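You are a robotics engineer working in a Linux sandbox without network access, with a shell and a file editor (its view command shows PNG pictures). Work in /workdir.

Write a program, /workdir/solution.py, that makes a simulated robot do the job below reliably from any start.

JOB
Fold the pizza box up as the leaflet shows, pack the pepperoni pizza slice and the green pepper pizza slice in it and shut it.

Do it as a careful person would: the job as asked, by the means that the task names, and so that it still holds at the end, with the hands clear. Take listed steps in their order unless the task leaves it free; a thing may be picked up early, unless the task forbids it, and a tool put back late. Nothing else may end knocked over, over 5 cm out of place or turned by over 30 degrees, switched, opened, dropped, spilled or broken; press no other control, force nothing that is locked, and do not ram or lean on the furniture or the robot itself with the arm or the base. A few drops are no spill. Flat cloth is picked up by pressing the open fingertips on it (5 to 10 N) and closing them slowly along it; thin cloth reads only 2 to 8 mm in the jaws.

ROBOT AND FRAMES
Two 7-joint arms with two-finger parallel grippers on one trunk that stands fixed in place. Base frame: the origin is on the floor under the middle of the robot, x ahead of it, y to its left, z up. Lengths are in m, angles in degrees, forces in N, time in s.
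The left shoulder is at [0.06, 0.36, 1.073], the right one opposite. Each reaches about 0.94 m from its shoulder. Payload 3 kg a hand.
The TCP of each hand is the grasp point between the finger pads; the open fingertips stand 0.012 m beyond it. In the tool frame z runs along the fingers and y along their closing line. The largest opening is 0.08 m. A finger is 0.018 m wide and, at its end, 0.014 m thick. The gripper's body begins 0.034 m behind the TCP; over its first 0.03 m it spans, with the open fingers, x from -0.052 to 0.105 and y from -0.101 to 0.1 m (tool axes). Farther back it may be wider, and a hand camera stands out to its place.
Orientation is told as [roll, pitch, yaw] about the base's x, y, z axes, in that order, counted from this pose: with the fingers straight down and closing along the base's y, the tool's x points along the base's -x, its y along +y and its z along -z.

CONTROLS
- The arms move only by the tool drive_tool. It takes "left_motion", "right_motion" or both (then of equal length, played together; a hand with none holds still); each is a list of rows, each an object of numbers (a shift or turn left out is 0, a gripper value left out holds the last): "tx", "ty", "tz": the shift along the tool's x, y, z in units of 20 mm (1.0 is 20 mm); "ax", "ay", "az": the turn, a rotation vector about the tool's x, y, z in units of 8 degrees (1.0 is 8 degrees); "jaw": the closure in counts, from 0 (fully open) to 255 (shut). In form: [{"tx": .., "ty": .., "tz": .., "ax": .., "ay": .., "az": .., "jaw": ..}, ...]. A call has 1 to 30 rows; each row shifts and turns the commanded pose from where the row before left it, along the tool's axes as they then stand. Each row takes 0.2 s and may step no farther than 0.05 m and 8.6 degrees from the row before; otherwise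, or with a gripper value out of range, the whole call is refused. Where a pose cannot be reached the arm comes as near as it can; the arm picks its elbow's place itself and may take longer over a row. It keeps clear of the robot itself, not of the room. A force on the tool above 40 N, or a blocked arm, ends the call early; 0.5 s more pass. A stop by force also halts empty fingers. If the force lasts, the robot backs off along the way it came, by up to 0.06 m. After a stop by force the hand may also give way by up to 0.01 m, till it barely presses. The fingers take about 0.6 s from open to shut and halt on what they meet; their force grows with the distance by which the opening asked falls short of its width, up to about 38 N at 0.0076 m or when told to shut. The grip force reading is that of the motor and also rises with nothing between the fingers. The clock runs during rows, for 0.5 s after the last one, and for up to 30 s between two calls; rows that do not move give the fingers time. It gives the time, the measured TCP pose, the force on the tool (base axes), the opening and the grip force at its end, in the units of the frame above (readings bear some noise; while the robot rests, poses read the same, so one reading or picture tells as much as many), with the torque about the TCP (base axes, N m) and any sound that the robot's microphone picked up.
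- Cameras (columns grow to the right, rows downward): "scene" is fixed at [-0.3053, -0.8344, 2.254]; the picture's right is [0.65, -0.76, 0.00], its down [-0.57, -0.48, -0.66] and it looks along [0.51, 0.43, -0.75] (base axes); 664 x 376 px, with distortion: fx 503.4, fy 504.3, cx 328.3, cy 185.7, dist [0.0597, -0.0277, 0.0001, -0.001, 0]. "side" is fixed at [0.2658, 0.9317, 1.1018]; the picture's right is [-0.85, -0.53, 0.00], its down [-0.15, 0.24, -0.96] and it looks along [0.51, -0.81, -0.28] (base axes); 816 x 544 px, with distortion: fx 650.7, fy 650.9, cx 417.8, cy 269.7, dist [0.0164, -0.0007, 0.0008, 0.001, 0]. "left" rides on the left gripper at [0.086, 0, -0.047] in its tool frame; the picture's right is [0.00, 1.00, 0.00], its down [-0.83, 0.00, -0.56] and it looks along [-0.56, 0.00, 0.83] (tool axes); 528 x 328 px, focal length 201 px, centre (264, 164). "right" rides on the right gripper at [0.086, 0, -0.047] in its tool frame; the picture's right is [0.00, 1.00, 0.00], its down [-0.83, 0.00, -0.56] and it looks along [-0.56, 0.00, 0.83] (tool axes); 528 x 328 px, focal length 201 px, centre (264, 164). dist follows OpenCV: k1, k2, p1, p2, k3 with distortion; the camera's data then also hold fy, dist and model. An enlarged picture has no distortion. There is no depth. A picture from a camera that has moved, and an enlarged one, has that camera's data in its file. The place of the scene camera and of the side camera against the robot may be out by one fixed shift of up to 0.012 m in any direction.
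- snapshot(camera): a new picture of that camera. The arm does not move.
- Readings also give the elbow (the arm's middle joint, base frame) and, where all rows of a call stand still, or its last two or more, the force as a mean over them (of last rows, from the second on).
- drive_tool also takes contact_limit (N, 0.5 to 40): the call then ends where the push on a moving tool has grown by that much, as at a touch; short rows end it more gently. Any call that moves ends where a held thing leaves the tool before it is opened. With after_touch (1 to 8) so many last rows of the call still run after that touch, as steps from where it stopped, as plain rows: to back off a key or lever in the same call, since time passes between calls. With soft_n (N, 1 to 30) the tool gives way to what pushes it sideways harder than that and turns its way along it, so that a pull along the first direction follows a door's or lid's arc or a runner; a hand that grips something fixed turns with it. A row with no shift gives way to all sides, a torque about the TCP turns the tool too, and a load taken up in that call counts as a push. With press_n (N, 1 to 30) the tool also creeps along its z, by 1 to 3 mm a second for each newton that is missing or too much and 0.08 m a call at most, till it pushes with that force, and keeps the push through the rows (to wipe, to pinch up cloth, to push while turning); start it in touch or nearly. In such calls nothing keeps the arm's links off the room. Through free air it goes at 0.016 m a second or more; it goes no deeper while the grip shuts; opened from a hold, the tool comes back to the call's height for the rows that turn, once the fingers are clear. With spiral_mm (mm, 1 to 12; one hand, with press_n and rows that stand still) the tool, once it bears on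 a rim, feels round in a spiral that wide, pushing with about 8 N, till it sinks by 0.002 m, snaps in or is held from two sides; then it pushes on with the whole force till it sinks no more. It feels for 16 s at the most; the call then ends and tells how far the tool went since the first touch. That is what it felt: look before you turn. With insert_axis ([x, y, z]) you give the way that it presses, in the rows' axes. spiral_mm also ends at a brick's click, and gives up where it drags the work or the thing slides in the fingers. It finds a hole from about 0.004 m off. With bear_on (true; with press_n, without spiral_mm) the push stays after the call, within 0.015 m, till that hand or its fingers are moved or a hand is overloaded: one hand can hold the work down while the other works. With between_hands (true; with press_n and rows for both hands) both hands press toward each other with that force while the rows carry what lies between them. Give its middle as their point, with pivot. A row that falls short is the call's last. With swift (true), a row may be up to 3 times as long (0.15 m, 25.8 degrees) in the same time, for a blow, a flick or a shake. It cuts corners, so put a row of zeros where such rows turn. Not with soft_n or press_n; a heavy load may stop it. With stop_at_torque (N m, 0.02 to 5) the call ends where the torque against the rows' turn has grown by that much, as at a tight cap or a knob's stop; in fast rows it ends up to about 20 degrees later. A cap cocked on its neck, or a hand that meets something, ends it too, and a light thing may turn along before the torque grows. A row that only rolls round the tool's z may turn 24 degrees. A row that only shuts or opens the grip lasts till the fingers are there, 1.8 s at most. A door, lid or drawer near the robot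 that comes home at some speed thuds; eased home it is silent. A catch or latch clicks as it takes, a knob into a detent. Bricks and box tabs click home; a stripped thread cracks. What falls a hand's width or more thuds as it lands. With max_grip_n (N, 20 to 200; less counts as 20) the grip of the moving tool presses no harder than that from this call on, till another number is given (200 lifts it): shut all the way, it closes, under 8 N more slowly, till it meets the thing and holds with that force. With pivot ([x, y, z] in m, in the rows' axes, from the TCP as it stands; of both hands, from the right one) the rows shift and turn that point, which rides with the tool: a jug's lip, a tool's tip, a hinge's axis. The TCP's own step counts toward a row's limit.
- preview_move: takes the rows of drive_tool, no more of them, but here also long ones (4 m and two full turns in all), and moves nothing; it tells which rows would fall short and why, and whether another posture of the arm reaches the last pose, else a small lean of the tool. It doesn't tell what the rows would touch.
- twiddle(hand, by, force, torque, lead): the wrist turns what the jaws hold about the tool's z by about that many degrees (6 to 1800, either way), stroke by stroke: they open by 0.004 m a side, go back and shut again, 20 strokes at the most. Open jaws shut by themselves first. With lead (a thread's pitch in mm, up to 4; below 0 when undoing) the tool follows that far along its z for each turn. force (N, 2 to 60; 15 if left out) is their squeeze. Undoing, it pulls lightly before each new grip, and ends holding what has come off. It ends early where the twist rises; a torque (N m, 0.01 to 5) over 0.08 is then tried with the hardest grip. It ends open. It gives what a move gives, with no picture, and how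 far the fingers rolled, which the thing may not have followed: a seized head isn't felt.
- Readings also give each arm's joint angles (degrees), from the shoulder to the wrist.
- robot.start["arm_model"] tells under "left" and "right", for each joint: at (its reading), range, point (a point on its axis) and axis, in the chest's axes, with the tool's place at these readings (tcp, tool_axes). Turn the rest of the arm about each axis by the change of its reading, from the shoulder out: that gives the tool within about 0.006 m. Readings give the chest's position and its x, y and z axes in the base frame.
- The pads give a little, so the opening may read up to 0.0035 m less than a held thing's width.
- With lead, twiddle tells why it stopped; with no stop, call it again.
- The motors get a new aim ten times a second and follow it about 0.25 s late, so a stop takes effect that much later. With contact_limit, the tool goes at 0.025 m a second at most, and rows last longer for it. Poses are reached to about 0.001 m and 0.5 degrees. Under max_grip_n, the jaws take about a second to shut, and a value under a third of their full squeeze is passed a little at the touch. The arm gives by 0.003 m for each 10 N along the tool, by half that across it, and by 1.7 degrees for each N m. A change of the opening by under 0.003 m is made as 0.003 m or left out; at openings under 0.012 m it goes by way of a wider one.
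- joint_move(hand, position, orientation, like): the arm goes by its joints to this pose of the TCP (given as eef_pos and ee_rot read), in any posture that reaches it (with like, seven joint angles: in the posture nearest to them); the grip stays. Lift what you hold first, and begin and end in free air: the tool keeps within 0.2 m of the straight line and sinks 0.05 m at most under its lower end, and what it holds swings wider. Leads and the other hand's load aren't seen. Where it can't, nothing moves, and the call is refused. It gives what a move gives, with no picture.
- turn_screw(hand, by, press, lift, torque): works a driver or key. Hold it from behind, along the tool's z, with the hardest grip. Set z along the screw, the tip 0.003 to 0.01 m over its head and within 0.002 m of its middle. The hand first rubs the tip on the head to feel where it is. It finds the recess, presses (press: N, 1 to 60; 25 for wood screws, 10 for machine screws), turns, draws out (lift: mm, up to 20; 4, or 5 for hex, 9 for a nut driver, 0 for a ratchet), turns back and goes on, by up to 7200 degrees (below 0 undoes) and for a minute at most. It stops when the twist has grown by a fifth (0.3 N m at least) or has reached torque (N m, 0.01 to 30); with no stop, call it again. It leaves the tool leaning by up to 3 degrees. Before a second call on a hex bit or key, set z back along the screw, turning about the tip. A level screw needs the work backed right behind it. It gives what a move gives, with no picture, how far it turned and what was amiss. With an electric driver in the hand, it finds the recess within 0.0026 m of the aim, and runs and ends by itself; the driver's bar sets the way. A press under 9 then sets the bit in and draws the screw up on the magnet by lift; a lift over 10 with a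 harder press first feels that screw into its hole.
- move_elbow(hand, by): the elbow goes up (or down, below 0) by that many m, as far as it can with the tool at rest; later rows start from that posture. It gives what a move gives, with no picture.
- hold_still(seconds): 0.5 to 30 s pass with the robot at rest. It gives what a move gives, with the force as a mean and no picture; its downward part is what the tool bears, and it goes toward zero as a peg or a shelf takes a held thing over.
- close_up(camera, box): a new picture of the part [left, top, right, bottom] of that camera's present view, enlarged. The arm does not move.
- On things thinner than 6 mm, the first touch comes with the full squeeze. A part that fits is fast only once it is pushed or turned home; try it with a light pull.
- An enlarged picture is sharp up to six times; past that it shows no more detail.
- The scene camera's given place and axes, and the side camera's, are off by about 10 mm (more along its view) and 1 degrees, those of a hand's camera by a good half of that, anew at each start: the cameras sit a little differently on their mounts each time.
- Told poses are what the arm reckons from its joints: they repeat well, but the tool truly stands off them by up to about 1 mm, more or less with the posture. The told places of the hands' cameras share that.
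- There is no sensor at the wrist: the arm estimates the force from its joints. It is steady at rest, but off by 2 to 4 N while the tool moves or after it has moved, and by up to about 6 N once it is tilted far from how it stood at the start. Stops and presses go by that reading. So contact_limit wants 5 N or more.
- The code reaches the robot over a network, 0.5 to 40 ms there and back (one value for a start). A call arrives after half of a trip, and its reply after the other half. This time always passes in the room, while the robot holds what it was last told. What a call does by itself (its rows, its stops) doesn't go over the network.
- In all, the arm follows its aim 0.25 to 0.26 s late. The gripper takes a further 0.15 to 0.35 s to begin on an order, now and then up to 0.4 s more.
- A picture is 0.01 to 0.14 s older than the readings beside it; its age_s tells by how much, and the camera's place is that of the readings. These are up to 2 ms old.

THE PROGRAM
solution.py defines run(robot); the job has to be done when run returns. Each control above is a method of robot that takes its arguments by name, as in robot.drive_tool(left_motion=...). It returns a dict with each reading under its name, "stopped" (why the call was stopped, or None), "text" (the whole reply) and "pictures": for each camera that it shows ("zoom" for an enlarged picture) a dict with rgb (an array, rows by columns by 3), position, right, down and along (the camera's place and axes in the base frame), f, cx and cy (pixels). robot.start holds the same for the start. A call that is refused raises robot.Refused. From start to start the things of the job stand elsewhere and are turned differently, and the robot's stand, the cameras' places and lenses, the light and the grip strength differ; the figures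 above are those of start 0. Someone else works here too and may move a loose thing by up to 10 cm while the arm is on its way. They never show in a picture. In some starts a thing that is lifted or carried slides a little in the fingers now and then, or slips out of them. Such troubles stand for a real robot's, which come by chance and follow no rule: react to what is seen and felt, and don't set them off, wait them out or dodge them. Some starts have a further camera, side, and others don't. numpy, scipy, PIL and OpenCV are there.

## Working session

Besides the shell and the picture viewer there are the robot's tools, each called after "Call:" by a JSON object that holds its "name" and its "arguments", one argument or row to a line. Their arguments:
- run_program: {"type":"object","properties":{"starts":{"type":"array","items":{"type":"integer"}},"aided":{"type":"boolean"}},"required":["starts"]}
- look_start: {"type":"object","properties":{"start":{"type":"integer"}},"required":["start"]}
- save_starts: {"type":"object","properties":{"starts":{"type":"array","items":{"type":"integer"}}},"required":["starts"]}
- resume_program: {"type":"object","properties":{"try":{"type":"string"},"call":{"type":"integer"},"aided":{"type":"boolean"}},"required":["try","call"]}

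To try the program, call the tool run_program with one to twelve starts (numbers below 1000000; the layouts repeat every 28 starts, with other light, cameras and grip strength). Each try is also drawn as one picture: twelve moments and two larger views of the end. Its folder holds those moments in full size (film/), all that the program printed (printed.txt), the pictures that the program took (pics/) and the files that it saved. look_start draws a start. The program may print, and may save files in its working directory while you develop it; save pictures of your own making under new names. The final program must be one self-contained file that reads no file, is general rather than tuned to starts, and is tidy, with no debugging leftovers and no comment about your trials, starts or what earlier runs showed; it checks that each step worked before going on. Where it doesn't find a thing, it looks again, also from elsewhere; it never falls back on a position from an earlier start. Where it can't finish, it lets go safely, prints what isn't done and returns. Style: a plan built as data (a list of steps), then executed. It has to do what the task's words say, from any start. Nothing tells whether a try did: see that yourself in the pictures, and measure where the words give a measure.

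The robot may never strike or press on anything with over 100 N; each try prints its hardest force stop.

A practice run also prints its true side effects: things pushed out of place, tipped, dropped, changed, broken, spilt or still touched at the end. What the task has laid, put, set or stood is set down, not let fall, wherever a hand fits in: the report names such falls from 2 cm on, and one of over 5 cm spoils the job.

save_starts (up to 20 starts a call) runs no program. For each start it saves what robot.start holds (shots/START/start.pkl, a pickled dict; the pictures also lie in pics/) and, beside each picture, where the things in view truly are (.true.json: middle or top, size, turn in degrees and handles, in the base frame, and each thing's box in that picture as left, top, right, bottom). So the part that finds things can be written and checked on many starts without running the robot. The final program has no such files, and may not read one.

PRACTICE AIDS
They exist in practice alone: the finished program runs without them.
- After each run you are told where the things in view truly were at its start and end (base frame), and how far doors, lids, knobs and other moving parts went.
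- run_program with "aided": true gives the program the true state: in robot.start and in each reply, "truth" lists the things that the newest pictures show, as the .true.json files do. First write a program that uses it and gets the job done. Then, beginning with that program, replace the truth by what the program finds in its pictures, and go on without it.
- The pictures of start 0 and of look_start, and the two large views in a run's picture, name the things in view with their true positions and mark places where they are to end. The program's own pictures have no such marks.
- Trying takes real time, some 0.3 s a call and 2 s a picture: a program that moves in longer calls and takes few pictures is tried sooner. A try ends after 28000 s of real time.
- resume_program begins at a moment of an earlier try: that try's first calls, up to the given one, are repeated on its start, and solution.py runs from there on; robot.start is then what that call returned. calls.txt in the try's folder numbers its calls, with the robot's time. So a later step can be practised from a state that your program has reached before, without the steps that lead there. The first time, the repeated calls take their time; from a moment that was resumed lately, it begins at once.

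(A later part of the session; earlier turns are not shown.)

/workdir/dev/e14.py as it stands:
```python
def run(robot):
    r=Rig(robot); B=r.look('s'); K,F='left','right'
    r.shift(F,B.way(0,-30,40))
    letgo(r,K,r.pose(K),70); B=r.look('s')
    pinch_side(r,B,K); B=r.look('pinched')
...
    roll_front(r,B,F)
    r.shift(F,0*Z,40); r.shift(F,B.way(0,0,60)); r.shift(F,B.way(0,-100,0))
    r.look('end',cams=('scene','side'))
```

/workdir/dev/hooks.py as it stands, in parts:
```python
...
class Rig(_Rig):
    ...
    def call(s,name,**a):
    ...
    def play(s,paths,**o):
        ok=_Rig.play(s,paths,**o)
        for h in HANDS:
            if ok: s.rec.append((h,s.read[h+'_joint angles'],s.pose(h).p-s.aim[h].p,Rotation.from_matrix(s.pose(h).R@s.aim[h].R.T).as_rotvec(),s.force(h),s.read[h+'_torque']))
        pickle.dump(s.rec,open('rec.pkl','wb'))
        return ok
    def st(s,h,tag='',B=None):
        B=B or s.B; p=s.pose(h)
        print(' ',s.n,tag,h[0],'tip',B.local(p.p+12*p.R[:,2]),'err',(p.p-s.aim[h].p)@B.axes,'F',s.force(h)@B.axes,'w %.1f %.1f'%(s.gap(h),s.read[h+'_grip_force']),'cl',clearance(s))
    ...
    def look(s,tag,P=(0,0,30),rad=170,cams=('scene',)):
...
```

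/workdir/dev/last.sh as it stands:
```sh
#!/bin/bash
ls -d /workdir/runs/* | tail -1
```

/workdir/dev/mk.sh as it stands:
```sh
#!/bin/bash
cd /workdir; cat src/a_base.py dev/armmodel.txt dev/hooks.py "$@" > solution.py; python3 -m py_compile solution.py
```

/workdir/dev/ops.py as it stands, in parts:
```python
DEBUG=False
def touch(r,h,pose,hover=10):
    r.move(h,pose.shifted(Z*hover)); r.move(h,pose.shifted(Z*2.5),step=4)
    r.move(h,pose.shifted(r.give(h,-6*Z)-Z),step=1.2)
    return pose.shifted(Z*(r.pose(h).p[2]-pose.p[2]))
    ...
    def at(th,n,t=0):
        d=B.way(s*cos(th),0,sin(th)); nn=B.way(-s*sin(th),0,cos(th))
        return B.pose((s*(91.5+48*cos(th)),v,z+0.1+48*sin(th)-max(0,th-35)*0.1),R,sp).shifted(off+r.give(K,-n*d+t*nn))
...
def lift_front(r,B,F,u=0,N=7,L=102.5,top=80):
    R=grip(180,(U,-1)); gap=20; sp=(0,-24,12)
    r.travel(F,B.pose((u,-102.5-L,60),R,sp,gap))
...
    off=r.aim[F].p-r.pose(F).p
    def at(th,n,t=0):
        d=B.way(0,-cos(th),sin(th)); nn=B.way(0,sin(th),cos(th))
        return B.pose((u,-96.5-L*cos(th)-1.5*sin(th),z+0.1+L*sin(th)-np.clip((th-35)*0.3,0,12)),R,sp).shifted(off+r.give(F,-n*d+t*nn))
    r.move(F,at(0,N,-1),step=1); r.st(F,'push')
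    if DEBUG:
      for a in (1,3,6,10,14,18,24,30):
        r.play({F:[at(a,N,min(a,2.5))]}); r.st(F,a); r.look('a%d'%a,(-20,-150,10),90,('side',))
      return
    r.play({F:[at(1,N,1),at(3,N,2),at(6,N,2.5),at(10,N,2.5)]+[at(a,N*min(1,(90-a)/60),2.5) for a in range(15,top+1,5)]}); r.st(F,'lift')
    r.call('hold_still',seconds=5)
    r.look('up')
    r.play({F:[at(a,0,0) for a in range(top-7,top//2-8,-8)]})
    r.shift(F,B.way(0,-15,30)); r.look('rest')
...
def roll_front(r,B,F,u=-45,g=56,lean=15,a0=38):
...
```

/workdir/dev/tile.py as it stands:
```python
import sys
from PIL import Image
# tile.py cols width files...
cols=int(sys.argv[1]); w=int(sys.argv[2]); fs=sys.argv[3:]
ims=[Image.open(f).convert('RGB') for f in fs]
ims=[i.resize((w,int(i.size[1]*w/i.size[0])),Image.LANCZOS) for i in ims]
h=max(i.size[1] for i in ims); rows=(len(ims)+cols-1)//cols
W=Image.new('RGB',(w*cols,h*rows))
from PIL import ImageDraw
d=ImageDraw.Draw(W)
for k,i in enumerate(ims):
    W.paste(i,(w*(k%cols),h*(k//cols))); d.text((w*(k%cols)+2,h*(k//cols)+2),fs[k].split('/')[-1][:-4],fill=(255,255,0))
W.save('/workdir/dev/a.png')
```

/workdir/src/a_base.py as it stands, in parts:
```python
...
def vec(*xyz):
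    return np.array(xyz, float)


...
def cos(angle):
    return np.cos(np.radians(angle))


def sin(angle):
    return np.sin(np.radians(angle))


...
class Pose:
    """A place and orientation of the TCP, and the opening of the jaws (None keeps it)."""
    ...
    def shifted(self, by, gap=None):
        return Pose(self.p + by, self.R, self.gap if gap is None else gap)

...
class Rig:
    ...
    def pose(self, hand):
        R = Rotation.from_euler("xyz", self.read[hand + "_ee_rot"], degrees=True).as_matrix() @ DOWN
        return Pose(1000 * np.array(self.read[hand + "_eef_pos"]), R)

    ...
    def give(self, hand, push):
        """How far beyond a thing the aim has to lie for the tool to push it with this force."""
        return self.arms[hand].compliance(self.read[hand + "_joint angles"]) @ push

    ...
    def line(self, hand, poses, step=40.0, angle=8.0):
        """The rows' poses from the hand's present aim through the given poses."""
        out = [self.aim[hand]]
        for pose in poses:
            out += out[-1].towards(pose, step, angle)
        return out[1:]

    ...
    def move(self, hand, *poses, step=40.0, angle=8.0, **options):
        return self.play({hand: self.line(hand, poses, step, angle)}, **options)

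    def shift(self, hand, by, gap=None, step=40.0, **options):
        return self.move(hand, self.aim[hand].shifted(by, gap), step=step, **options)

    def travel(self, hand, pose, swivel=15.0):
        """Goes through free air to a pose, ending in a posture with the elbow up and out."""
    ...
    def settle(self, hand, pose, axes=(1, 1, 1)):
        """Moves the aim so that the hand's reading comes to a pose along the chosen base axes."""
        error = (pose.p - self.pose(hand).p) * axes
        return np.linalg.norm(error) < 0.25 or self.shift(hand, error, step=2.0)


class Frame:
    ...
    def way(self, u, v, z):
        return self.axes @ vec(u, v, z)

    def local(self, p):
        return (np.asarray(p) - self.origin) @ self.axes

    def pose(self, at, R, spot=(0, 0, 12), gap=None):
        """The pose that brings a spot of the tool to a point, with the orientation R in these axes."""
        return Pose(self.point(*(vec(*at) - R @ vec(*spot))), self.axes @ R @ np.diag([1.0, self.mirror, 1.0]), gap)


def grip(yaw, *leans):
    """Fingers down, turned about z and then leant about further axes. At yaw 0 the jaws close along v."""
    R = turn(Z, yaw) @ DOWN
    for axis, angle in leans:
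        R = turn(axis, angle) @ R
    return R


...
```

```bash
cd /workdir; d=$(dev/last.sh); cat $d/log.txt; python3 dev/tile.py 4 400 $d/v*_a*.png
```

```text
LOOK 2 s [639.2  83.6] -2.9 t 0 0.741 Lside=80 Rside=81
LOOK 6 s [637.8  84.4] -2.9 t 0 0.742 Lside=80 Rside=81
  11 pinch l tip [-91.2  70.   27.5] err [ 0.3 -0.  -0.5] F [-0.4  0.2 -0.1] w 2.7 21.3 cl (264, 247)
  12 press l tip [-91.6  69.6  27.3] err [ 1.8 -0.6  5. ] F [-0.9  0.6 11.9] w 2.7 20.8 cl (264, 247)
LOOK 13 pinched [638.6  83.6] -2.7 t 0 0.742 Lside=89 Rside=81
  20 near r tip [ -51.7 -226.5    0.1] err [-0.2 -0.4  0.1] F [ 1.5 -0.3 -1.7] w 19.9 0.0 cl (196, 155)
  21 push r tip [ -52.3 -222.1    0.2] err [ 0.4 -2.9 -0.2] F [ 2.1 -5.9 -1.1] w 18.7 0.1 cl (193, 151)
  22 1 r tip [ -52.4 -222.     3.7] err [ 0.  -3.   0.6] F [ 1.5 -4.8 -2.2] w 18.7 0.0 cl (192, 151)
LOOK 24 a1 [638.6  85.2] -2.6 t 0 0.741 fwall=2 Lside=90 Rside=81
  25 3 r tip [ -52.2 -223.3    7.4] err [ 0.6 -3.   0. ] F [ 1.  -4.5 -2. ] w 18.7 0.1 cl (192, 152)
LOOK 26 a3 [639.   85.2] -2.4 t 0 0.741 fwall=3 Lside=90 Rside=81
  27 6 r tip [ -53.8 -222.3   12.2] err [ 0.  -2.4 -0.3] F [ 1.4 -3.6 -2.2] w 19.1 0.1 cl (190, 150)
LOOK 28 a6 [638.6  85.4] -2.7 t 0 0.741 fwall=4 innerwall=2 Lside=90 Rside=81 walltop=2
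  29 10 r tip [ -52.1 -221.3   19.7] err [ 0.3 -1.9  0.3] F [-0.3 -3.6 -3.9] w 19.1 0.1 cl (188, 151)
LOOK 30 a10 [638.6  85.4] -2.7 t 0 0.741 fwall=7 innerwall=4 Lside=90 Rside=81 walltop=4
  31 14 r tip [ -52.3 -220.    26.5] err [ 0.2 -1.9  0.3] F [ 1.3 -3.6 -3.7] w 19.1 0.1 cl (185, 148)
LOOK 32 a14 [638.6  85.4] -2.7 t 0 0.741 fwall=9 innerwall=5 Lside=90 Rside=81 walltop=6
  33 18 r tip [ -52.8 -218.1   33.1] err [-0.2 -1.9  0.3] F [ 0.7 -3.7 -2.9] w 19.1 0.0 cl (183, 147)
LOOK 34 a18 [638.6  85.2] -2.9 t 0 0.741 fwall=12 innerwall=6 Lside=90 Rside=81 walltop=8
  35 24 r tip [ -52.4 -214.3   42.3] err [-0.2 -1.7 -0.2] F [ 1.  -2.6 -3.2] w 19.1 0.0 cl (179, 144)
LOOK 36 a24 [638.6  85. ] -2.9 t 0 0.741 fwall=15 innerwall=8 Lside=90 Rside=81 walltop=10
  37 30 r tip [ -52.3 -209.3   51.8] err [ 0.1 -1.4  0.2] F [ 2.2 -1.9 -3. ] w 19.5 0.0 cl (174, 140)
LOOK 38 a30 [638.6  85. ] -2.9 t 0 0.741 fwall=21 innerwall=9 Lside=90 Rside=81 walltop=10
```

View /workdir/dev/a.png

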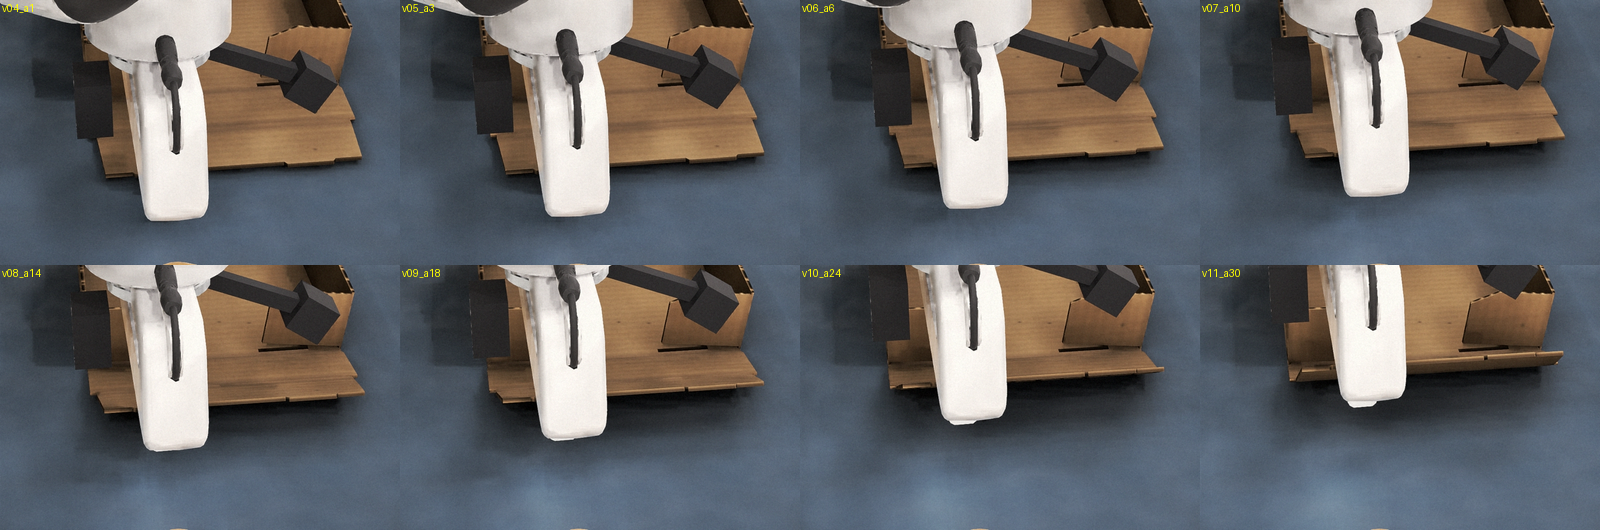

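```bash
cd /workdir; python3 - <<'E'
s=open('dev/ops.py').read()
a=s.index("    if DEBUG:"); b=s.index("    r.call('hold_still',seconds=5)")
s=s[:a]+"""    r.play({F:[at(a,N,min(a,2.5)) for a in np.arange(0.5,20,1.3)]+[at(a,N*min(1,(100-a)/60),2.5) for a in range(22,top+1,4)]}); r.st(F,'lift')
"""+s[b:]
s=s.replace("""        return B.pose((u,-96.5-L*cos(th)-1.5*sin(th),z+0.1+L*sin(th)-np.clip((th-35)*0.3,0,12)),R,sp)""","""        l=L-min(0.17*th,5)
        return B.pose((u,-96.5-l*cos(th)-1.5*sin(th),z+0.1+l*sin(th)-np.clip((th-35)*0.3,0,10)),R,sp)""")
open('dev/ops.py','w').write(s)
E
sed -i '1i HIDE[:]=["bear"]' dev/e14.py; sed -i 's/HIDE\[:\]=\["bear"\]/HIDE[:]=["back ear"]/' dev/e14.py; dev/mk.sh dev/ops.py dev/e14.py
```

```text
(no output)
```

Call:
{"name": "resume_program", "arguments": {
  "try": "runs/031_start1",
  "call": 132,
  "aided": true
}}

```text
start 1: the program ran to its end; ended at 317 s after 52 calls; force stops 0; side effects: pizza box left side is still touched; picture: runs/036_start1/film.png
truly, at the start (base frame, m): pizza box middle [0.642, 0.087, 0.741], turned -3.0 degrees; pepperoni pizza slice middle [0.618, -0.292, 0.761], turned -115.0 degrees; pizza box inside top [0.642, 0.088, 0.743], turned -3.0 degrees; green pepper pizza slice middle [0.759, -0.367, 0.761], turned -120.0 degrees; pizza box left back ear middle [0.532, 0.212, 0.741], turned to 0.0 degrees (shut 90.0, open 0.0); pizza box back wall middle [0.648, 0.207, 0.741], turned to -0.0 degrees (shut 90.0, open 0.0); pizza box left side middle [0.526, 0.092, 0.741], turned to 0.0 degrees (shut 90.0, open 0.0); pizza box left lid wing middle [0.548, 0.331, 0.741], turned to 0.0 degrees (shut 90.0, open 0.0); pizza box lid middle [0.653, 0.323, 0.741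], turned to 0.0 degrees (shut 90.0, open 0.0); pizza box right back ear middle [0.763, 0.201, 0.741], turned to 0.0 degrees (shut 90.0, open 0.0); pizza box right side middle [0.757, 0.081, 0.741], turned to 0.0 degrees (shut 90.0, open 0.0); pizza box left front ear middle [0.521, -0.03, 0.741], turned to -0.0 degrees (shut 90.0, open 0.0); serving board middle [0.688, -0.329, 0.746], turned -118.0 degrees; pizza box front wall middle [0.636, -0.034, 0.741], turned to -0.0 degrees (shut 90.0, open 0.0); pizza box wall top middle [0.635, -0.061, 0.741], turned to -0.0 degrees (shut 90.0, open 0.0); pizza box right lid wing middle [0.759, 0.321, 0.741], turned to 0.0 degrees (shut 90.0, open 0.0)
truly, at the end (base frame, m): pizza box middle [0.639, 0.086, 0.741], turned -2.0 degrees; pepperoni pizza slice middle [0.618, -0.292, 0.761], turned -115.0 degrees; pizza box inside top [0.639, 0.087, 0.743], turned -2.0 degrees; green pepper pizza slice middle [0.759, -0.367, 0.761], turned -120.0 degrees; pizza box left back ear middle [0.578, 0.184, 0.766], turned to 84.9 degrees (shut 90.0, open 0.0); pizza box inner wall middle [0.632, -0.077, 0.78], turned to 0.3 degrees (shut 90.0, open 0.0); pizza box left side middle [0.547, 0.09, 0.766], turned to 89.5 degrees (shut 90.0, open 0.0); pizza box wall top middle [0.633, -0.058, 0.76], turned to 27.9 degrees (shut 90.0, open 0.0); pizza box back wall middle [0.644, 0.206, 0.742], turned to 0.1 degrees (shut 90.0, open 0.0); pizza box left front ear middle [0.572, -0.007, 0.766], turned to 85.1 degrees (shut 90.0, open 0.0); pizza box front wall middle [0.634, -0.034, 0.75], turned to 19.3 degrees (shut 90.0, open 0.0); pizza box right front ear middle [0.701, -0.013, 0.77], turned to 85.1 degrees (shut 90.0, open 0.0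); pizza box right back ear middle [0.712, 0.178, 0.769], turned to 85.7 degrees (shut 90.0, open 0.0); pizza box left lid wing middle [0.543, 0.329, 0.742], turned to 0.1 degrees (shut 90.0, open 0.0); pizza box lid middle [0.649, 0.322, 0.742], turned to -0.1 degrees (shut 90.0, open 0.0); pizza box right side middle [0.734, 0.082, 0.765], turned to 80.7 degrees (shut 90.0, open 0.0)
truly, parts that move: pizza box left back ear turns from 90 (shut) to 0 (open) degrees: 0 at the start, 0 to 85 on the way, 84.9 at the end; pizza box back wall turns from 90 (shut) to 0 (open) degrees: -0 at the start, -0 to 0.1 on the way, 0.1 at the end; pizza box left side turns from 90 (shut) to 0 (open) degrees: 0 at the start, 0 to 89.8 on the way, 89.5 at the end; pizza box left lid wing turns from 90 (shut) to 0 (open) degrees: 0 at the start, 0 to 0.1 on the way, 0.1 at the end; pizza box lid turns from 90 (shut) to 0 (open) degrees: 0 at the start, -0.1 to 0.3 on the way, -0.1 at the end; pizza box right back ear turns from 90 (shut) to 0 (open) degrees: 0 at the start, 0 to 85.8 on the way, 85.7 at the end; pizza box right side turns from 90 (shut) to 0 (open) degrees: 0 at the start, 0 to 80.7 on the way, 80.7 at the end; pizza box left front ear turns from 90 (shut) to 0 (open) degrees: -0 at the start, -0 to 90.5 on the way, 85.1 at the end
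```

```bash
cd /workdir; d=$(dev/last.sh); cat $d/log.txt; python3 dev/tile.py 4 400 $d/v*_over.png $d/v*_s.png $d/v*_shut.png $d/v*_end.png
```

```text
LOOK 2 s [639.2  83.6] -2.9 t 0 0.741 Lside=80 Rfear=85 Rside=81
LOOK 6 s [637.6  84.4] -2.7 t 0 0.742 Lside=80 Rfear=85 Rside=81
  11 pinch l tip [-90.8  70.   27.5] err [ 0.7  0.  -0.5] F [-0.3  0.5 -0.4] w 2.7 21.4 cl (263, 246)
  12 press l tip [-91.7  69.5  27.1] err [ 1.7 -0.7  4.8] F [-0.6  0.3 12. ] w 2.7 20.7 cl (264, 246)
LOOK 13 pinched [638.   83.4] -2.9 t 0 0.741 Lfear=85 Lside=89 Rfear=85 Rside=81
  20 near r tip [ -52.1 -226.6    0.1] err [-0.5  0.1  0.3] F [1.3 0.5 0.4] w 19.9 0.0 cl (198, 156)
  21 push r tip [ -51.8 -222.8    0.1] err [ 0.5 -3.   0.1] F [ 0.5 -7.6  3. ] w 18.3 0.0 cl (195, 152)
  22 lift r tip [ -51.8 -141.3   85.7] err [ 0.4 -0.1  0. ] F [ 2.  -3.2  2.1] w 19.5 0.1 cl (121, 82)
LOOK 24 up [638.4  85.4] -2.7 t 0 0.741 fwall=41 innerwall=12 Lfear=86 Lside=90 Rfear=85 Rside=81 walltop=54
LOOK 27 rest [638.4  85.4] -2.7 t 0 0.741 fwall=19 Lfear=85 Lside=90 Rfear=85 Rside=81 walltop=29
LOOK 28 free [638.4  85.4] -2.7 t 0 0.741 fwall=19 Lfear=85 Lside=90 Rfear=85 Rside=81 walltop=29
  32 over r tip [-44.9 -96.5  42.2] err [ 0.9 -0.1 -0.2] F [ 0.6  0.6 -1.3] w 56.2 0.2 cl (96, 49)
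LOOK 34 over [638.6  85.4] -2.7 t 0 0.741 fwall=19 Lfear=85 Lside=90 Rfear=85 Rside=81 walltop=28
  35 s r tip [-45.7 -92.1  36.2] err [0.2 0.2 0.7] F [1.  1.3 0.5] w 41.0 0.0 cl (86, 37)
LOOK 36 s [638.6  85.4] -2.7 t 0 0.741 fwall=19 Lfear=85 Lside=90 Rfear=85 Rside=81 walltop=28
  37 s r tip [-45.6 -82.1  32.7] err [0.2 0.3 0.3] F [ 1.2  1.  -0.2] w 37.8 0.1 cl (74, 25)
LOOK 38 s [638.6  85.4] -2.7 t 0 0.741 fwall=19 Lfear=85 Lside=90 Rfear=85 Rside=81 walltop=28
  39 s r tip [-45.6 -82.5  24.2] err [ 0.3 -0.1  0.3] F [0.8 0.5 0. ] w 33.9 0.0 cl (66, 22)
LOOK 40 s [638.6  85.4] -2.7 t 0 0.741 fwall=19 Lfear=85 Lside=90 Rfear=85 Rside=81 walltop=28
  41 s r tip [-45.6 -86.1  18.8] err [ 0.2  0.3 -0.2] F [-0.   2.1 -1.1] w 26.1 0.0 cl (63, 20)
LOOK 42 s [638.6  85.4] -2.7 t 0 0.741 fwall=19 Lfear=85 Lside=90 Rfear=85 Rside=81 walltop=28
  43 s r tip [-46.  -90.1  18.4] err [-0.2  0.4  0.7] F [ 0.2  1.1 -0.8] w 17.9 0.1 cl (60, 20)
LOOK 44 s [638.6  85.2] -2.6 t 0 0.741 fwall=19 Lfear=85 Lside=90 Rfear=85 Rside=81 walltop=28
  46 shut r tip [-45.5 -92.2  17.4] err [ 0.5 -2.  -0.3] F [-1.2 -3.1 -0.3] w 2.7 20.8 cl (62, 23)
LOOK 47 shut [639.   85.8] -2.4 t 0 0.741 fwall=19 Lfear=90 Lside=90 Rfear=85 Rside=81 walltop=28
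LOOK 52 end [639.   85.8] -2.4 t 0 0.741 fwall=19 Lfear=85 Lside=90 Rfear=85 Rside=81 walltop=28
```

```bash
cd /workdir; cat >> dev/ops.py <<'E'
def front(r,B,F,u=-50,N=10,L=104.5):
    RR=lambda l: grip(180,(U,l)); toe=lambda g: vec(0,-g/2-14,12); sp=toe(20); R=RR(-1)
    r.travel(F,B.pose((u,-102.5-L,60),R,sp,20))
    p=touch(r,F,B.pose((u,-101.5-L,0),R,sp)); z=B.local(p.p+p.R@sp)[2]
    r.move(F,B.pose((u,-98-L,z+0.1),R,sp),step=2)
    r.settle(F,B.pose((u,-98-L,z+0.1),R,sp)); r.st(F,'near')
    off=r.aim[F].p-r.pose(F).p
    def at(th,n,t=0):
        d=B.way(0,-cos(th),sin(th)); nn=B.way(0,sin(th),cos(th)); l=L-min(0.12*th,1.5)-np.clip((th-45)*0.4,0,12)
        return B.pose((u,-96.5-l*cos(th)-1.5*sin(th),z+0.1+l*sin(th)),RR(np.clip((th-6)*1.2,-1,22)),sp).shifted(off+r.give(F,-n*d+t*nn))
    r.move(F,at(0,N,-1),step=1); r.st(F,'push')
    r.play({F:[at(a,N,min(a,2.5)) for a in np.arange(0.5,20,1.3)]+[at(a,N*np.clip((70-a)/50,0,1),2.5) for a in range(22,47,4)]}); r.st(F,'lift'); r.look('l45',(0,-90,40),110,('side',))
    r.play({F:[at(a,N*np.clip((70-a)/50,0,1),2.5) for a in range(50,91,4)]}); r.st(F,'up'); r.look('l90',(0,-90,40),110,('side',))
    def steps(S,make):
        P=[]
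        for a,b in zip(S,S[1:]):
            a,b=vec(*a),vec(*b); n=max(1,int(round(abs(make(*a).gap-make(*b).gap)/4)),int(np.linalg.norm(make(*a).p-make(*b).p)/12))
            for k in range(1,n+1):
                gap=make(*(a+(b-a)*k/n)).gap
                for j in (2,1,0):
                    p=make(*(a+(b-a)*(k-j/3)/n)); p.gap=gap; P.append(p)
        return P
    tp=lambda v,z,g,l: B.pose((u,v,z),RR(l),toe(g),g)
    r.play({F:steps([(-97,93,20,22),(-76,88,38,20),(-61,74,56,17),(-54,55,56,15)],tp)}); r.st(F,'over'); r.look('over',(0,-90,40),110,('side',))
    def jaws(hv,hz,ov,l):
        gap=(hv-ov)/cos(l); return B.pose((u,hv,hz),RR(l),(0,-gap/2,12),gap).shifted(r.give(F,-4*Z))
    S=[(-68,52,-68-56*cos(15),15),(-72,42,-112,12),(-63,38,-101,10),(-65,28,-99,6),(-73,22,-99,3),(-81,20,-99,0)]
    for a,b in zip(S,S[1:]):
        r.play({F:steps([a,b],jaws)}); r.st(F,'s'); r.look('s',(0,-90,40),110,('side',))
    r.shift(F,0*Z,0); r.call('hold_still',seconds=1); r.st(F,'shut'); r.look('shut',(0,-90,40),110,('side',))
E
python3 - <<'E'
s=open('/workdir/dev/e14.py').read()
s=s.replace("""    lift_front(r,B,F,u=-52,L=104.5,N=10); B=r.look('free')
    roll_front(r,B,F)
""","    front(r,B,F)\n")
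open('/workdir/dev/e14.py','w').write(s)
E
dev/mk.sh dev/ops.py dev/e14.py
```

```text
(no output)
```

Call:
{"name": "resume_program", "arguments": {
  "try": "runs/031_start1",
  "call": 132,
  "aided": true
}}

```text
start 1: the program ran to its end; ended at 306 s after 46 calls; force stops 0; side effects: pizza box left side is still touched; picture: runs/037_start1/film.png
truly, at the start (base frame, m): pizza box middle [0.642, 0.087, 0.741], turned -3.0 degrees; pepperoni pizza slice middle [0.618, -0.292, 0.761], turned -115.0 degrees; pizza box inside top [0.642, 0.088, 0.743], turned -3.0 degrees; green pepper pizza slice middle [0.759, -0.367, 0.761], turned -120.0 degrees; pizza box left back ear middle [0.532, 0.212, 0.741], turned to 0.0 degrees (shut 90.0, open 0.0); pizza box back wall middle [0.648, 0.207, 0.741], turned to -0.0 degrees (shut 90.0, open 0.0); pizza box left side middle [0.526, 0.092, 0.741], turned to 0.0 degrees (shut 90.0, open 0.0); pizza box left lid wing middle [0.548, 0.331, 0.741], turned to 0.0 degrees (shut 90.0, open 0.0); pizza box lid middle [0.653, 0.323, 0.741], turned to 0.0 degrees (shut 90.0, open 0.0); pizza box right back ear middle [0.763, 0.201, 0.741], turned to 0.0 degrees (shut 90.0, open 0.0); pizza box right side middle [0.757, 0.081, 0.741], turned to 0.0 degrees (shut 90.0, open 0.0); pizza box left front ear middle [0.521, -0.03, 0.741], turned to -0.0 degrees (shut 90.0, open 0.0); serving board middle [0.688, -0.329, 0.746], turned -118.0 degrees; pizza box front wall middle [0.636, -0.034, 0.741], turned to -0.0 degrees (shut 90.0, open 0.0); pizza box wall top middle [0.635, -0.061, 0.741], turned to -0.0 degrees (shut 90.0, open 0.0); pizza box right lid wing middle [0.759, 0.321, 0.741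], turned to 0.0 degrees (shut 90.0, open 0.0)
truly, at the end (base frame, m): pizza box middle [0.639, 0.086, 0.741], turned -3.0 degrees; pepperoni pizza slice middle [0.618, -0.292, 0.761], turned -115.0 degrees; green pepper pizza slice middle [0.759, -0.367, 0.761], turned -120.0 degrees; pizza box left back ear middle [0.579, 0.184, 0.766], turned to 84.9 degrees (shut 90.0, open 0.0); pizza box left side middle [0.548, 0.09, 0.766], turned to 89.6 degrees (shut 90.0, open 0.0); pizza box inner wall middle [0.631, -0.089, 0.744], turned to -0.7 degrees (shut 90.0, open 0.0); pizza box wall top middle [0.632, -0.062, 0.744], turned to -1.0 degrees (shut 90.0, open 0.0); pizza box back wall middle [0.645, 0.206, 0.742], turned to 0.1 degrees (shut 90.0, open 0.0); pizza box left front ear middle [0.572, -0.007, 0.766], turned to 85.1 degrees (shut 90.0, open 0.0); pizza box front wall middle [0.634, -0.035, 0.743], turned to 2.4 degrees (shut 90.0, open 0.0); pizza box right back ear middle [0.713, 0.178, 0.769], turned to 85.7 degrees (shut 90.0, open 0.0); pizza box right front ear middle [0.701, -0.013, 0.77], turned to 85.1 degrees (shut 90.0, open 0.0); pizza box left lid wing middle [0.545, 0.33, 0.742], turned to 0.0 degrees (shut 90.0, open 0.0); pizza box lid middle [0.651, 0.322, 0.742], turned to -0.1 degrees (shut 90.0, open 0.0); pizza box right side middle [0.735, 0.081, 0.765], turned to 80.7 degrees (shut 90.0, open 0.0); pizza box right lid wing middle [0.757, 0.32, 0.742], turned to 0.0 degrees (shut 90.0, open 0.0)
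truly, parts that move: pizza box left back ear turns from 90 (shut) to 0 (open) degrees: 0 at the start, 0 to 85 on the way, 84.9 at the end; pizza box back wall turns from 90 (shut) to 0 (open) degrees: -0 at the start, -0 to 0.2 on the way, 0.1 at the end; pizza box left side turns from 90 (shut) to 0 (open) degrees: 0 at the start, 0 to 89.8 on the way, 89.6 at the end; pizza box left lid wing turns from 90 (shut) to 0 (open) degrees: 0 at the start, 0 to 0 on the way, 0 at the end; pizza box lid turns from 90 (shut) to 0 (open) degrees: 0 at the start, -0.1 to 0.3 on the way, -0.1 at the end; pizza box right back ear turns from 90 (shut) to 0 (open) degrees: 0 at the start, 0 to 85.8 on the way, 85.7 at the end; pizza box right side turns from 90 (shut) to 0 (open) degrees: 0 at the start, 0 to 80.7 on the way, 80.7 at the end; pizza box left front ear turns from 90 (shut) to 0 (open) degrees: -0 at the start, -0 to 90.3 on the way, 85.1 at the end
```

```bash
cd /workdir; d=$(dev/last.sh); cat $d/log.txt; python3 dev/tile.py 4 400 $(ls $d/v*.png | tail -11)
```

```text
LOOK 2 s [639.2  83.6] -2.9 t 0 0.741 Lside=80 Rfear=85 Rside=81
LOOK 6 s [638.   84.4] -2.9 t 0 0.742 Lside=80 Rfear=85 Rside=81
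  11 pinch l tip [-91.1  69.9  27.6] err [ 0.4 -0.1 -0.4] F [-0.1  0.4 -0.5] w 2.7 21.3 cl (264, 246)
  12 press l tip [-91.3  69.5  27.4] err [ 2.  -0.7  5.1] F [-0.9 -0.2 12.9] w 2.7 20.8 cl (264, 245)
LOOK 13 pinched [639.   84.4] -2.9 t 0 0.741 Lfear=85 Lside=90 Rfear=85 Rside=81
  20 near r tip [ -49.6 -226.7    0.1] err [ 0.  -0.9 -0.2] F [ 0.9 -0.3  0.1] w 19.9 0.0 cl (197, 154)
  21 push r tip [ -50.3 -222.3    1. ] err [ 0.6 -3.6  0.3] F [ 2.4 -7.2 -0.4] w 18.3 0.1 cl (194, 151)
  22 lift r tip [ -50.1 -187.9   64.9] err [ 0.5 -0.3  0.6] F [ 2.  -0.2 -3.5] w 19.9 0.1 cl (214, 155)
LOOK 24 l45 [639.2  86.4] -2.9 t 0 0.741 fwall=2 Lfear=85 Lside=90 Rfear=85 Rside=81
  25 up r tip [ -50.7 -120.4   82.3] err [-0.2 -0.3  0.3] F [ 1.8  2.4 -0.7] w 19.9 0.0 cl (157, 92)
LOOK 26 l90 [639.2  86. ] -3.1 t 0 0.741 fwall=2 Lfear=85 Lside=90 Rfear=85 Rside=81
  27 over r tip [-49.7 -96.2  44.3] err [0.2 0.1 0.2] F [ 1.2  0.7 -2.5] w 56.2 0.0 cl (120, 47)
LOOK 28 over [639.4  85.6] -2.7 t 0 0.741 fwall=2 Lfear=85 Lside=90 Rfear=85 Rside=81
  29 s r tip [-50.9 -93.5  36.9] err [ 0.3 -0.1  1.3] F [0.8 1.2 0.2] w 41.0 0.1 cl (111, 39)
LOOK 30 s [639.4  85.6] -2.7 t 0 0.741 fwall=2 Lfear=85 Lside=90 Rfear=85 Rside=81
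  31 s r tip [-51.1 -83.3  33.1] err [0.1 0.2 0.6] F [1.7 0.7 0.6] w 37.8 0.1 cl (97, 25)
LOOK 32 s [639.4  85.6] -2.7 t 0 0.741 fwall=2 Lfear=85 Lside=90 Rfear=85 Rside=81
  33 s r tip [-51.3 -83.4  24.6] err [-0.2  0.1  0.6] F [-0.3  2.8  1.1] w 33.9 0.0 cl (88, 22)
LOOK 34 s [639.4  85.6] -2.7 t 0 0.741 fwall=2 Lfear=85 Lside=90 Rfear=85 Rside=81
  35 s r tip [-50.8 -87.5  20.1] err [0.4 0.  1.1] F [-0.6  2.3  0.1] w 26.1 0.1 cl (84, 22)
LOOK 36 s [639.4  85.6] -2.7 t 0 0.741 fwall=2 Lfear=85 Lside=90 Rfear=85 Rside=81
  37 s r tip [-51.2 -91.2  18.9] err [-0.   0.3  1.2] F [ 0.4  2.4 -1.7] w 17.9 0.2 cl (80, 22)
LOOK 38 s [639.4  85.6] -2.7 t 0 0.741 fwall=2 Lfear=85 Lside=90 Rfear=85 Rside=81
  40 shut r tip [-51.  -92.4  18.4] err [ 0.2 -0.8  0.7] F [-0.4 -0.4 -1.6] w 2.7 21.2 cl (79, 23)
LOOK 41 shut [639.4  85.6] -2.7 t 0 0.741 fwall=2 Lfear=90 Lside=90 Rfear=85 Rside=81
LOOK 46 end [639.4  85.6] -2.7 t 0 0.741 fwall=2 Lfear=85 Lside=90 Rfear=85 Rside=81
```

```bash
cd /workdir; python3 - <<'E'
s=open('dev/ops.py').read()
s=s.replace("""    r.move(F,at(0,N,-1),step=1); r.st(F,'push')
    r.play({F:[at(a,N,min(a,2.5)) for a in np.arange(0.5,20,1.3)]+[at(a,N*np.clip""","""    r.move(F,at(0,0,-3),at(0,N+3,-3),step=1); r.st(F,'push')
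    flat=lambda *a: Pose(at(*a).p+at(*a).R@sp-at(0,0).R@sp,at(0,0).R)
    r.play({F:[flat(a,N+3,min(a,2.5)) for a in np.arange(0.5,22,1.3)]+[flat(22,N+3,2.5)]*8}); r.st(F,'stroke'); r.look('stroke')
    r.play({F:[flat(a,n,0) for a,n in((18,8),(14,6),(10,3),(7,-2),(4,-4),(0,-3))]}); r.look('back')
    r.move(F,at(0,-2,-3),at(0,N,-3),step=1); r.st(F,'push')
    r.play({F:[at(a,N,min(a,2.5)) for a in np.arange(0.5,20,1.3)]+[at(a,N*np.clip""")
open('dev/ops.py','w').write(s)
E
dev/mk.sh dev/ops.py dev/e14.py
```

```text
(no output)
```

Call:
{"name": "resume_program", "arguments": {
  "try": "runs/031_start1",
  "call": 132,
  "aided": true
}}

```text
start 1: the program ran to its end; ended at 317 s after 51 calls; force stops 0; side effects: pizza box left side is still touched; picture: runs/038_start1/film.png
truly, at the start (base frame, m): pizza box middle [0.642, 0.087, 0.741], turned -3.0 degrees; pepperoni pizza slice middle [0.618, -0.292, 0.761], turned -115.0 degrees; pizza box inside top [0.642, 0.088, 0.743], turned -3.0 degrees; green pepper pizza slice middle [0.759, -0.367, 0.761], turned -120.0 degrees; pizza box left back ear middle [0.532, 0.212, 0.741], turned to 0.0 degrees (shut 90.0, open 0.0); pizza box back wall middle [0.648, 0.207, 0.741], turned to -0.0 degrees (shut 90.0, open 0.0); pizza box left side middle [0.526, 0.092, 0.741], turned to 0.0 degrees (shut 90.0, open 0.0); pizza box left lid wing middle [0.548, 0.331, 0.741], turned to 0.0 degrees (shut 90.0, open 0.0); pizza box lid middle [0.653, 0.323, 0.741], turned to 0.0 degrees (shut 90.0, open 0.0); pizza box right back ear middle [0.763, 0.201, 0.741], turned to 0.0 degrees (shut 90.0, open 0.0); pizza box right side middle [0.757, 0.081, 0.741], turned to 0.0 degrees (shut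 90.0, open 0.0); pizza box left front ear middle [0.521, -0.03, 0.741], turned to -0.0 degrees (shut 90.0, open 0.0); serving board middle [0.688, -0.329, 0.746], turned -118.0 degrees; pizza box front wall middle [0.636, -0.034, 0.741], turned to -0.0 degrees (shut 90.0, open 0.0); pizza box wall top middle [0.635, -0.061, 0.741], turned to -0.0 degrees (shut 90.0, open 0.0); pizza box right lid wing middle [0.759, 0.321, 0.741], turned to 0.0 degrees (shut 90.0, open 0.0)
truly, at the end (base frame, m): pizza box middle [0.639, 0.085, 0.741], turned -3.0 degrees; pepperoni pizza slice middle [0.618, -0.292, 0.761], turned -115.0 degrees; green pepper pizza slice middle [0.759, -0.367, 0.761], turned -120.0 degrees; pizza box left back ear middle [0.579, 0.183, 0.766], turned to 84.9 degrees (shut 90.0, open 0.0); pizza box left side middle [0.547, 0.089, 0.766], turned to 89.4 degrees (shut 90.0, open 0.0); pizza box wall top middle [0.633, -0.041, 0.782], turned to 53.8 degrees (shut 90.0, open 0.0); pizza box inner wall middle [0.634, -0.022, 0.799], turned to 38.9 degrees (shut 90.0, open 0.0); pizza box back wall middle [0.645, 0.205, 0.741], turned to 0.1 degrees (shut 90.0, open 0.0); pizza box front wall middle [0.633, -0.027, 0.76], turned to 50.4 degrees (shut 90.0, open 0.0); pizza box left front ear middle [0.572, -0.007, 0.766], turned to 86.8 degrees (shut 90.0, open 0.0); pizza box right back ear middle [0.711, 0.177, 0.768], turned to 85.7 degrees (shut 90.0, open 0.0); pizza box right front ear middle [0.699, -0.014, 0.768], turned to 85.3 degrees (shut 90.0, open 0.0); pizza box left lid wing middle [0.545, 0.329, 0.742], turned to 0.0 degrees (shut 90.0, open 0.0); pizza box lid middle [0.651, 0.321, 0.742], turned to -0.1 degrees (shut 90.0, open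 0.0); pizza box right side middle [0.733, 0.08, 0.766], turned to 84.6 degrees (shut 90.0, open 0.0); pizza box right lid wing middle [0.757, 0.319, 0.742], turned to 0.0 degrees (shut 90.0, open 0.0)
truly, parts that move: pizza box left back ear turns from 90 (shut) to 0 (open) degrees: 0 at the start, 0 to 85 on the way, 84.9 at the end; pizza box back wall turns from 90 (shut) to 0 (open) degrees: -0 at the start, -0 to 0.2 on the way, 0.1 at the end; pizza box left side turns from 90 (shut) to 0 (open) degrees: 0 at the start, 0 to 92 on the way, 89.4 at the end; pizza box left lid wing turns from 90 (shut) to 0 (open) degrees: 0 at the start, 0 to 0 on the way, 0 at the end; pizza box lid turns from 90 (shut) to 0 (open) degrees: 0 at the start, -0.1 to 0.3 on the way, -0.1 at the end; pizza box right back ear turns from 90 (shut) to 0 (open) degrees: 0 at the start, 0 to 85.8 on the way, 85.7 at the end; pizza box right side turns from 90 (shut) to 0 (open) degrees: 0 at the start, 0 to 90.1 on the way, 84.6 at the end; pizza box left front ear turns from 90 (shut) to 0 (open) degrees: -0 at the start, -0 to 100.9 on the way, 86.8 at the end
```

```bash
cd /workdir; d=$(dev/last.sh); tail -n +6 $d/log.txt; python3 dev/tile.py 4 400 $(ls $d/v*.png | tail -11)
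```

```text
  20 near r tip [ -50.3 -226.8    0.2] err [-0.8 -0.1  0.4] F [1.6 0.1 0.5] w 19.9 0.0 cl (196, 154)
  21 push r tip [ -49.8 -222.8    0.2] err [ 0.8 -4.7  1.1] F [ 1.1 -9.6  3.7] w 17.5 0.0 cl (193, 150)
  22 stroke r tip [ -49.9 -212.6   38. ] err [ 0.7 -3.   0.1] F [ 1.3 -5.2 -3.2] w 18.7 0.1 cl (179, 142)
LOOK 23 stroke [639.2  86.4] -2.9 t 0 0.741 fwall=12 innerwall=9 Lfear=85 Lside=90 Rfear=85 Rside=81 walltop=10
LOOK 25 back [639.4  86.4] -2.7 t 0 0.741 Lfear=85 Lside=90 Rfear=85 Rside=81
  26 push r tip [ -50.2 -223.7    0.2] err [ 1.1 -2.2  1.4] F [ 1.7 -2.7  3. ] w 18.7 0.0 cl (195, 152)
  27 lift r tip [ -49.7 -190.2   64.3] err [ 1.  -0.   0.8] F [ 0.2 -0.9 -3.1] w 19.5 0.1 cl (213, 154)
LOOK 29 l45 [639.6  86.4] -2.7 t 0 0.741 fwall=37 innerwall=9 Lfear=86 Lside=90 Rfear=85 Rside=81 walltop=10
  30 up r tip [ -49.1 -120.6   83.4] err [1.3 0.2 2.2] F [0.5 0.1 3.4] w 19.9 0.1 cl (156, 93)
LOOK 31 l90 [639.6  86.6] -2.7 t 0 0.741 fwall=63 innerwall=13 Lfear=88 Lside=90 Rfear=85 Rside=81 walltop=38
  32 over r tip [-49.4 -96.1  47.4] err [1.4 0.5 3.3] F [-0.3  0.8  4.4] w 55.8 0.6 cl (119, 47)
LOOK 33 over [639.6  86.4] -2.7 t 0 0.741 fwall=78 innerwall=12 Lfear=89 Lside=90 Rfear=92 Rside=86 walltop=84
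  34 s r tip [-49.2 -92.2  43.9] err [2.1 1.9 8.3] F [-2.8 -0.  14.2] w 41.3 0.6 cl (110, 39)
LOOK 35 s [639.6  86.2] -2.6 t 0 0.741 fwall=74 innerwall=17 Lfear=89 Lside=90 Rfear=89 Rside=90 walltop=92
  36 s r tip [-49.2 -82.4  38.5] err [2.3 1.4 6. ] F [2.5 1.2 9.4] w 38.6 0.4 cl (97, 25)
LOOK 37 s [639.6  86.2] -2.6 t 0 0.742 fwall=85 innerwall=31 Lfear=101 Lside=92 Rfear=93 Rside=89 walltop=82
  38 s r tip [-49.2 -82.4  34.8] err [ 2.3  1.4 10.8] F [-1.7 -0.3 18.4] w 34.7 1.7 cl (88, 21)
LOOK 39 s [639.6  86.2] -2.6 t 0 0.741 fwall=87 innerwall=55 Lfear=99 Lside=92 Rfear=89 Rside=87 walltop=68
  40 s r tip [-50.4 -86.3  21. ] err [1.1 1.7 2. ] F [1.1 3.9 1.6] w 24.6 1.1 cl (82, 20)
LOOK 41 s [639.6  85.8] -2.6 t 0 0.741 fwall=88 innerwall=60 Lfear=90 Lside=90 Rfear=90 Rside=89 walltop=92
  42 s r tip [-50.9 -88.9  20.3] err [0.7 2.6 2.6] F [-2.1  6.6  0.8] w 20.3 7.0 cl (78, 19)
LOOK 43 s [639.4  85.2] -2.6 t 0 0.741 fwall=89 innerwall=65 Lfear=90 Lside=90 Rfear=90 Rside=90 walltop=95
  45 shut r tip [-50.7 -89.   20.5] err [0.7 1.9 2.8] F [-4.2  2.8  3.8] w 19.1 18.4 cl (79, 20)
LOOK 46 shut [639.4  84.8] -2.6 t 0 0.741 fwall=89 innerwall=70 Lfear=90 Lside=89 Rfear=90 Rside=89 walltop=91
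LOOK 51 end [639.   84.6] -2.9 t 0 0.741 fwall=50 innerwall=39 Lfear=87 Lside=89 Rfear=85 Rside=85 walltop=54
```

View /workdir/dev/a.png

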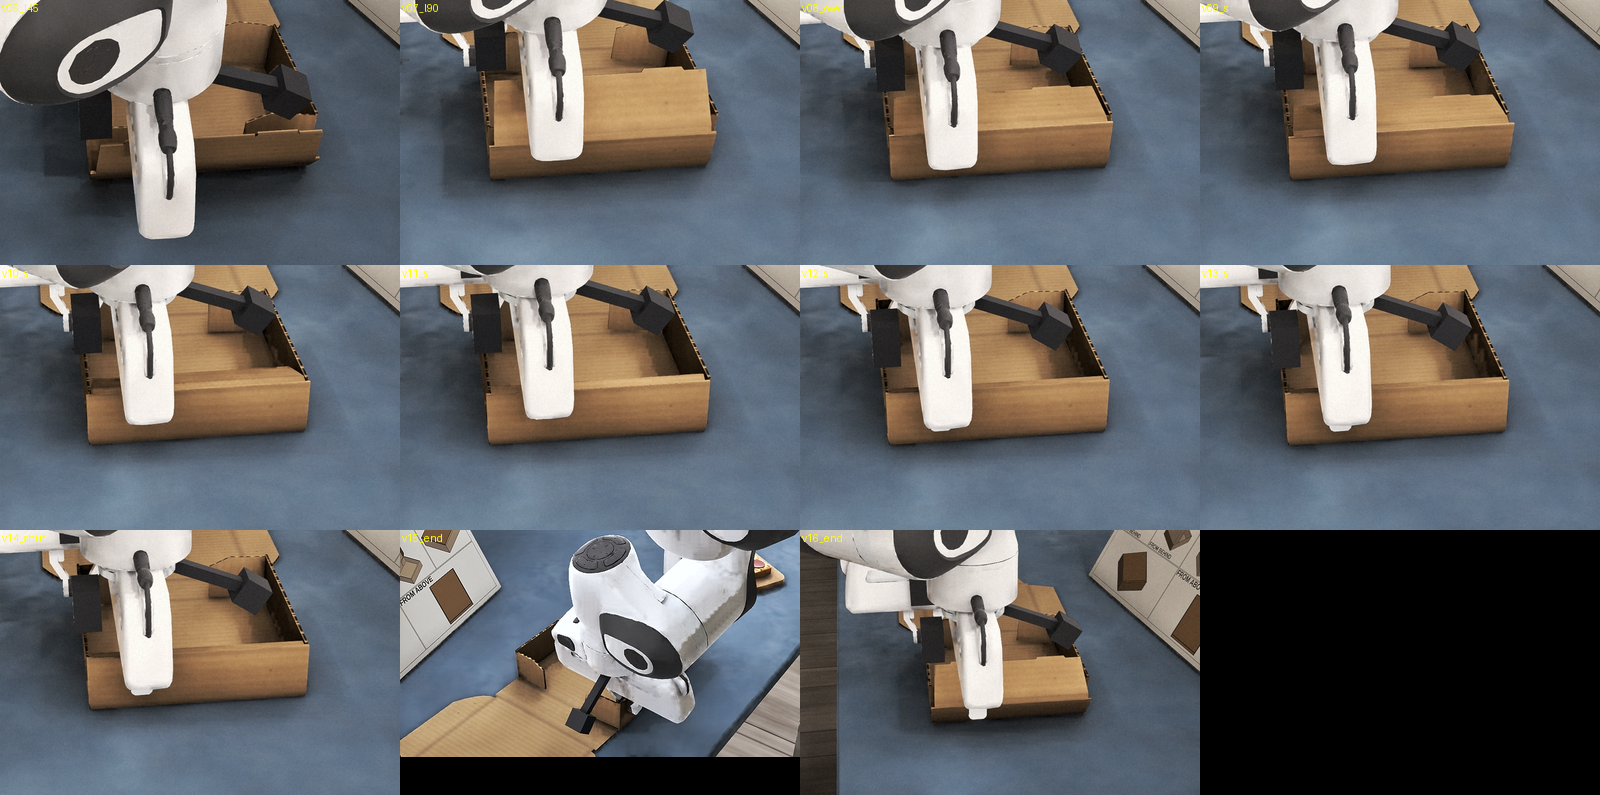

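```bash
cd /workdir; tail -12 runs/038_start1/calls.txt
```

```text
172 307.7 s drive_tool
173 307.7 s close_up
174 310.2 s drive_tool
175 310.2 s close_up
176 311.6 s drive_tool
177 313.1 s hold_still
178 313.1 s close_up
179 314.7 s drive_tool
180 315.6 s drive_tool
181 316.7 s drive_tool
182 316.8 s close_up
183 316.9 s close_up
```

```bash
cd /workdir; python3 - <<'E'
s=open('dev/ops.py').read()
a=s.index("    r.play({F:steps([(-97,93,20,22)")
s=s[:a]+"""    r.play({F:steps([(-97,93,20,22),(-78,88,40,30),(-61,76,58,38)],tp)}); r.st(F,'over'); r.look('over',(0,-90,40),110,('side',))
    def jaws(ov,oz,g,l): return B.pose((u,ov,oz),RR(l),(0,g/2,12),g)
    S=[(-118,32,58,38),(-98,38,42,38),(-98,38,42,18),(-98,37,42,0),(-98.5,28,38,0),(-99,20,30,0),(-99,13,22,0),(-99,11,16,0)]
    for a,b in zip(S,S[1:]):
        r.play({F:r.line(F,steps([a,b],jaws),10,4)}); r.st(F,'s'); r.look('s',(0,-90,40),110,('side',))
    r.shift(F,0*Z,0); r.call('hold_still',seconds=1); r.st(F,'shut'); r.look('shut',(0,-90,40),110,('side',))
    for l in(6,12,0):
        p=jaws(-98.5,12,14,l); p.gap=None
        r.move(F,p,angle=2); r.st(F,l); r.look('rock',(0,-90,40),110,('side',))
"""
open('dev/ops.py','w').write(s)
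E
dev/mk.sh dev/ops.py dev/e14.py
```

```text
(no output)
```

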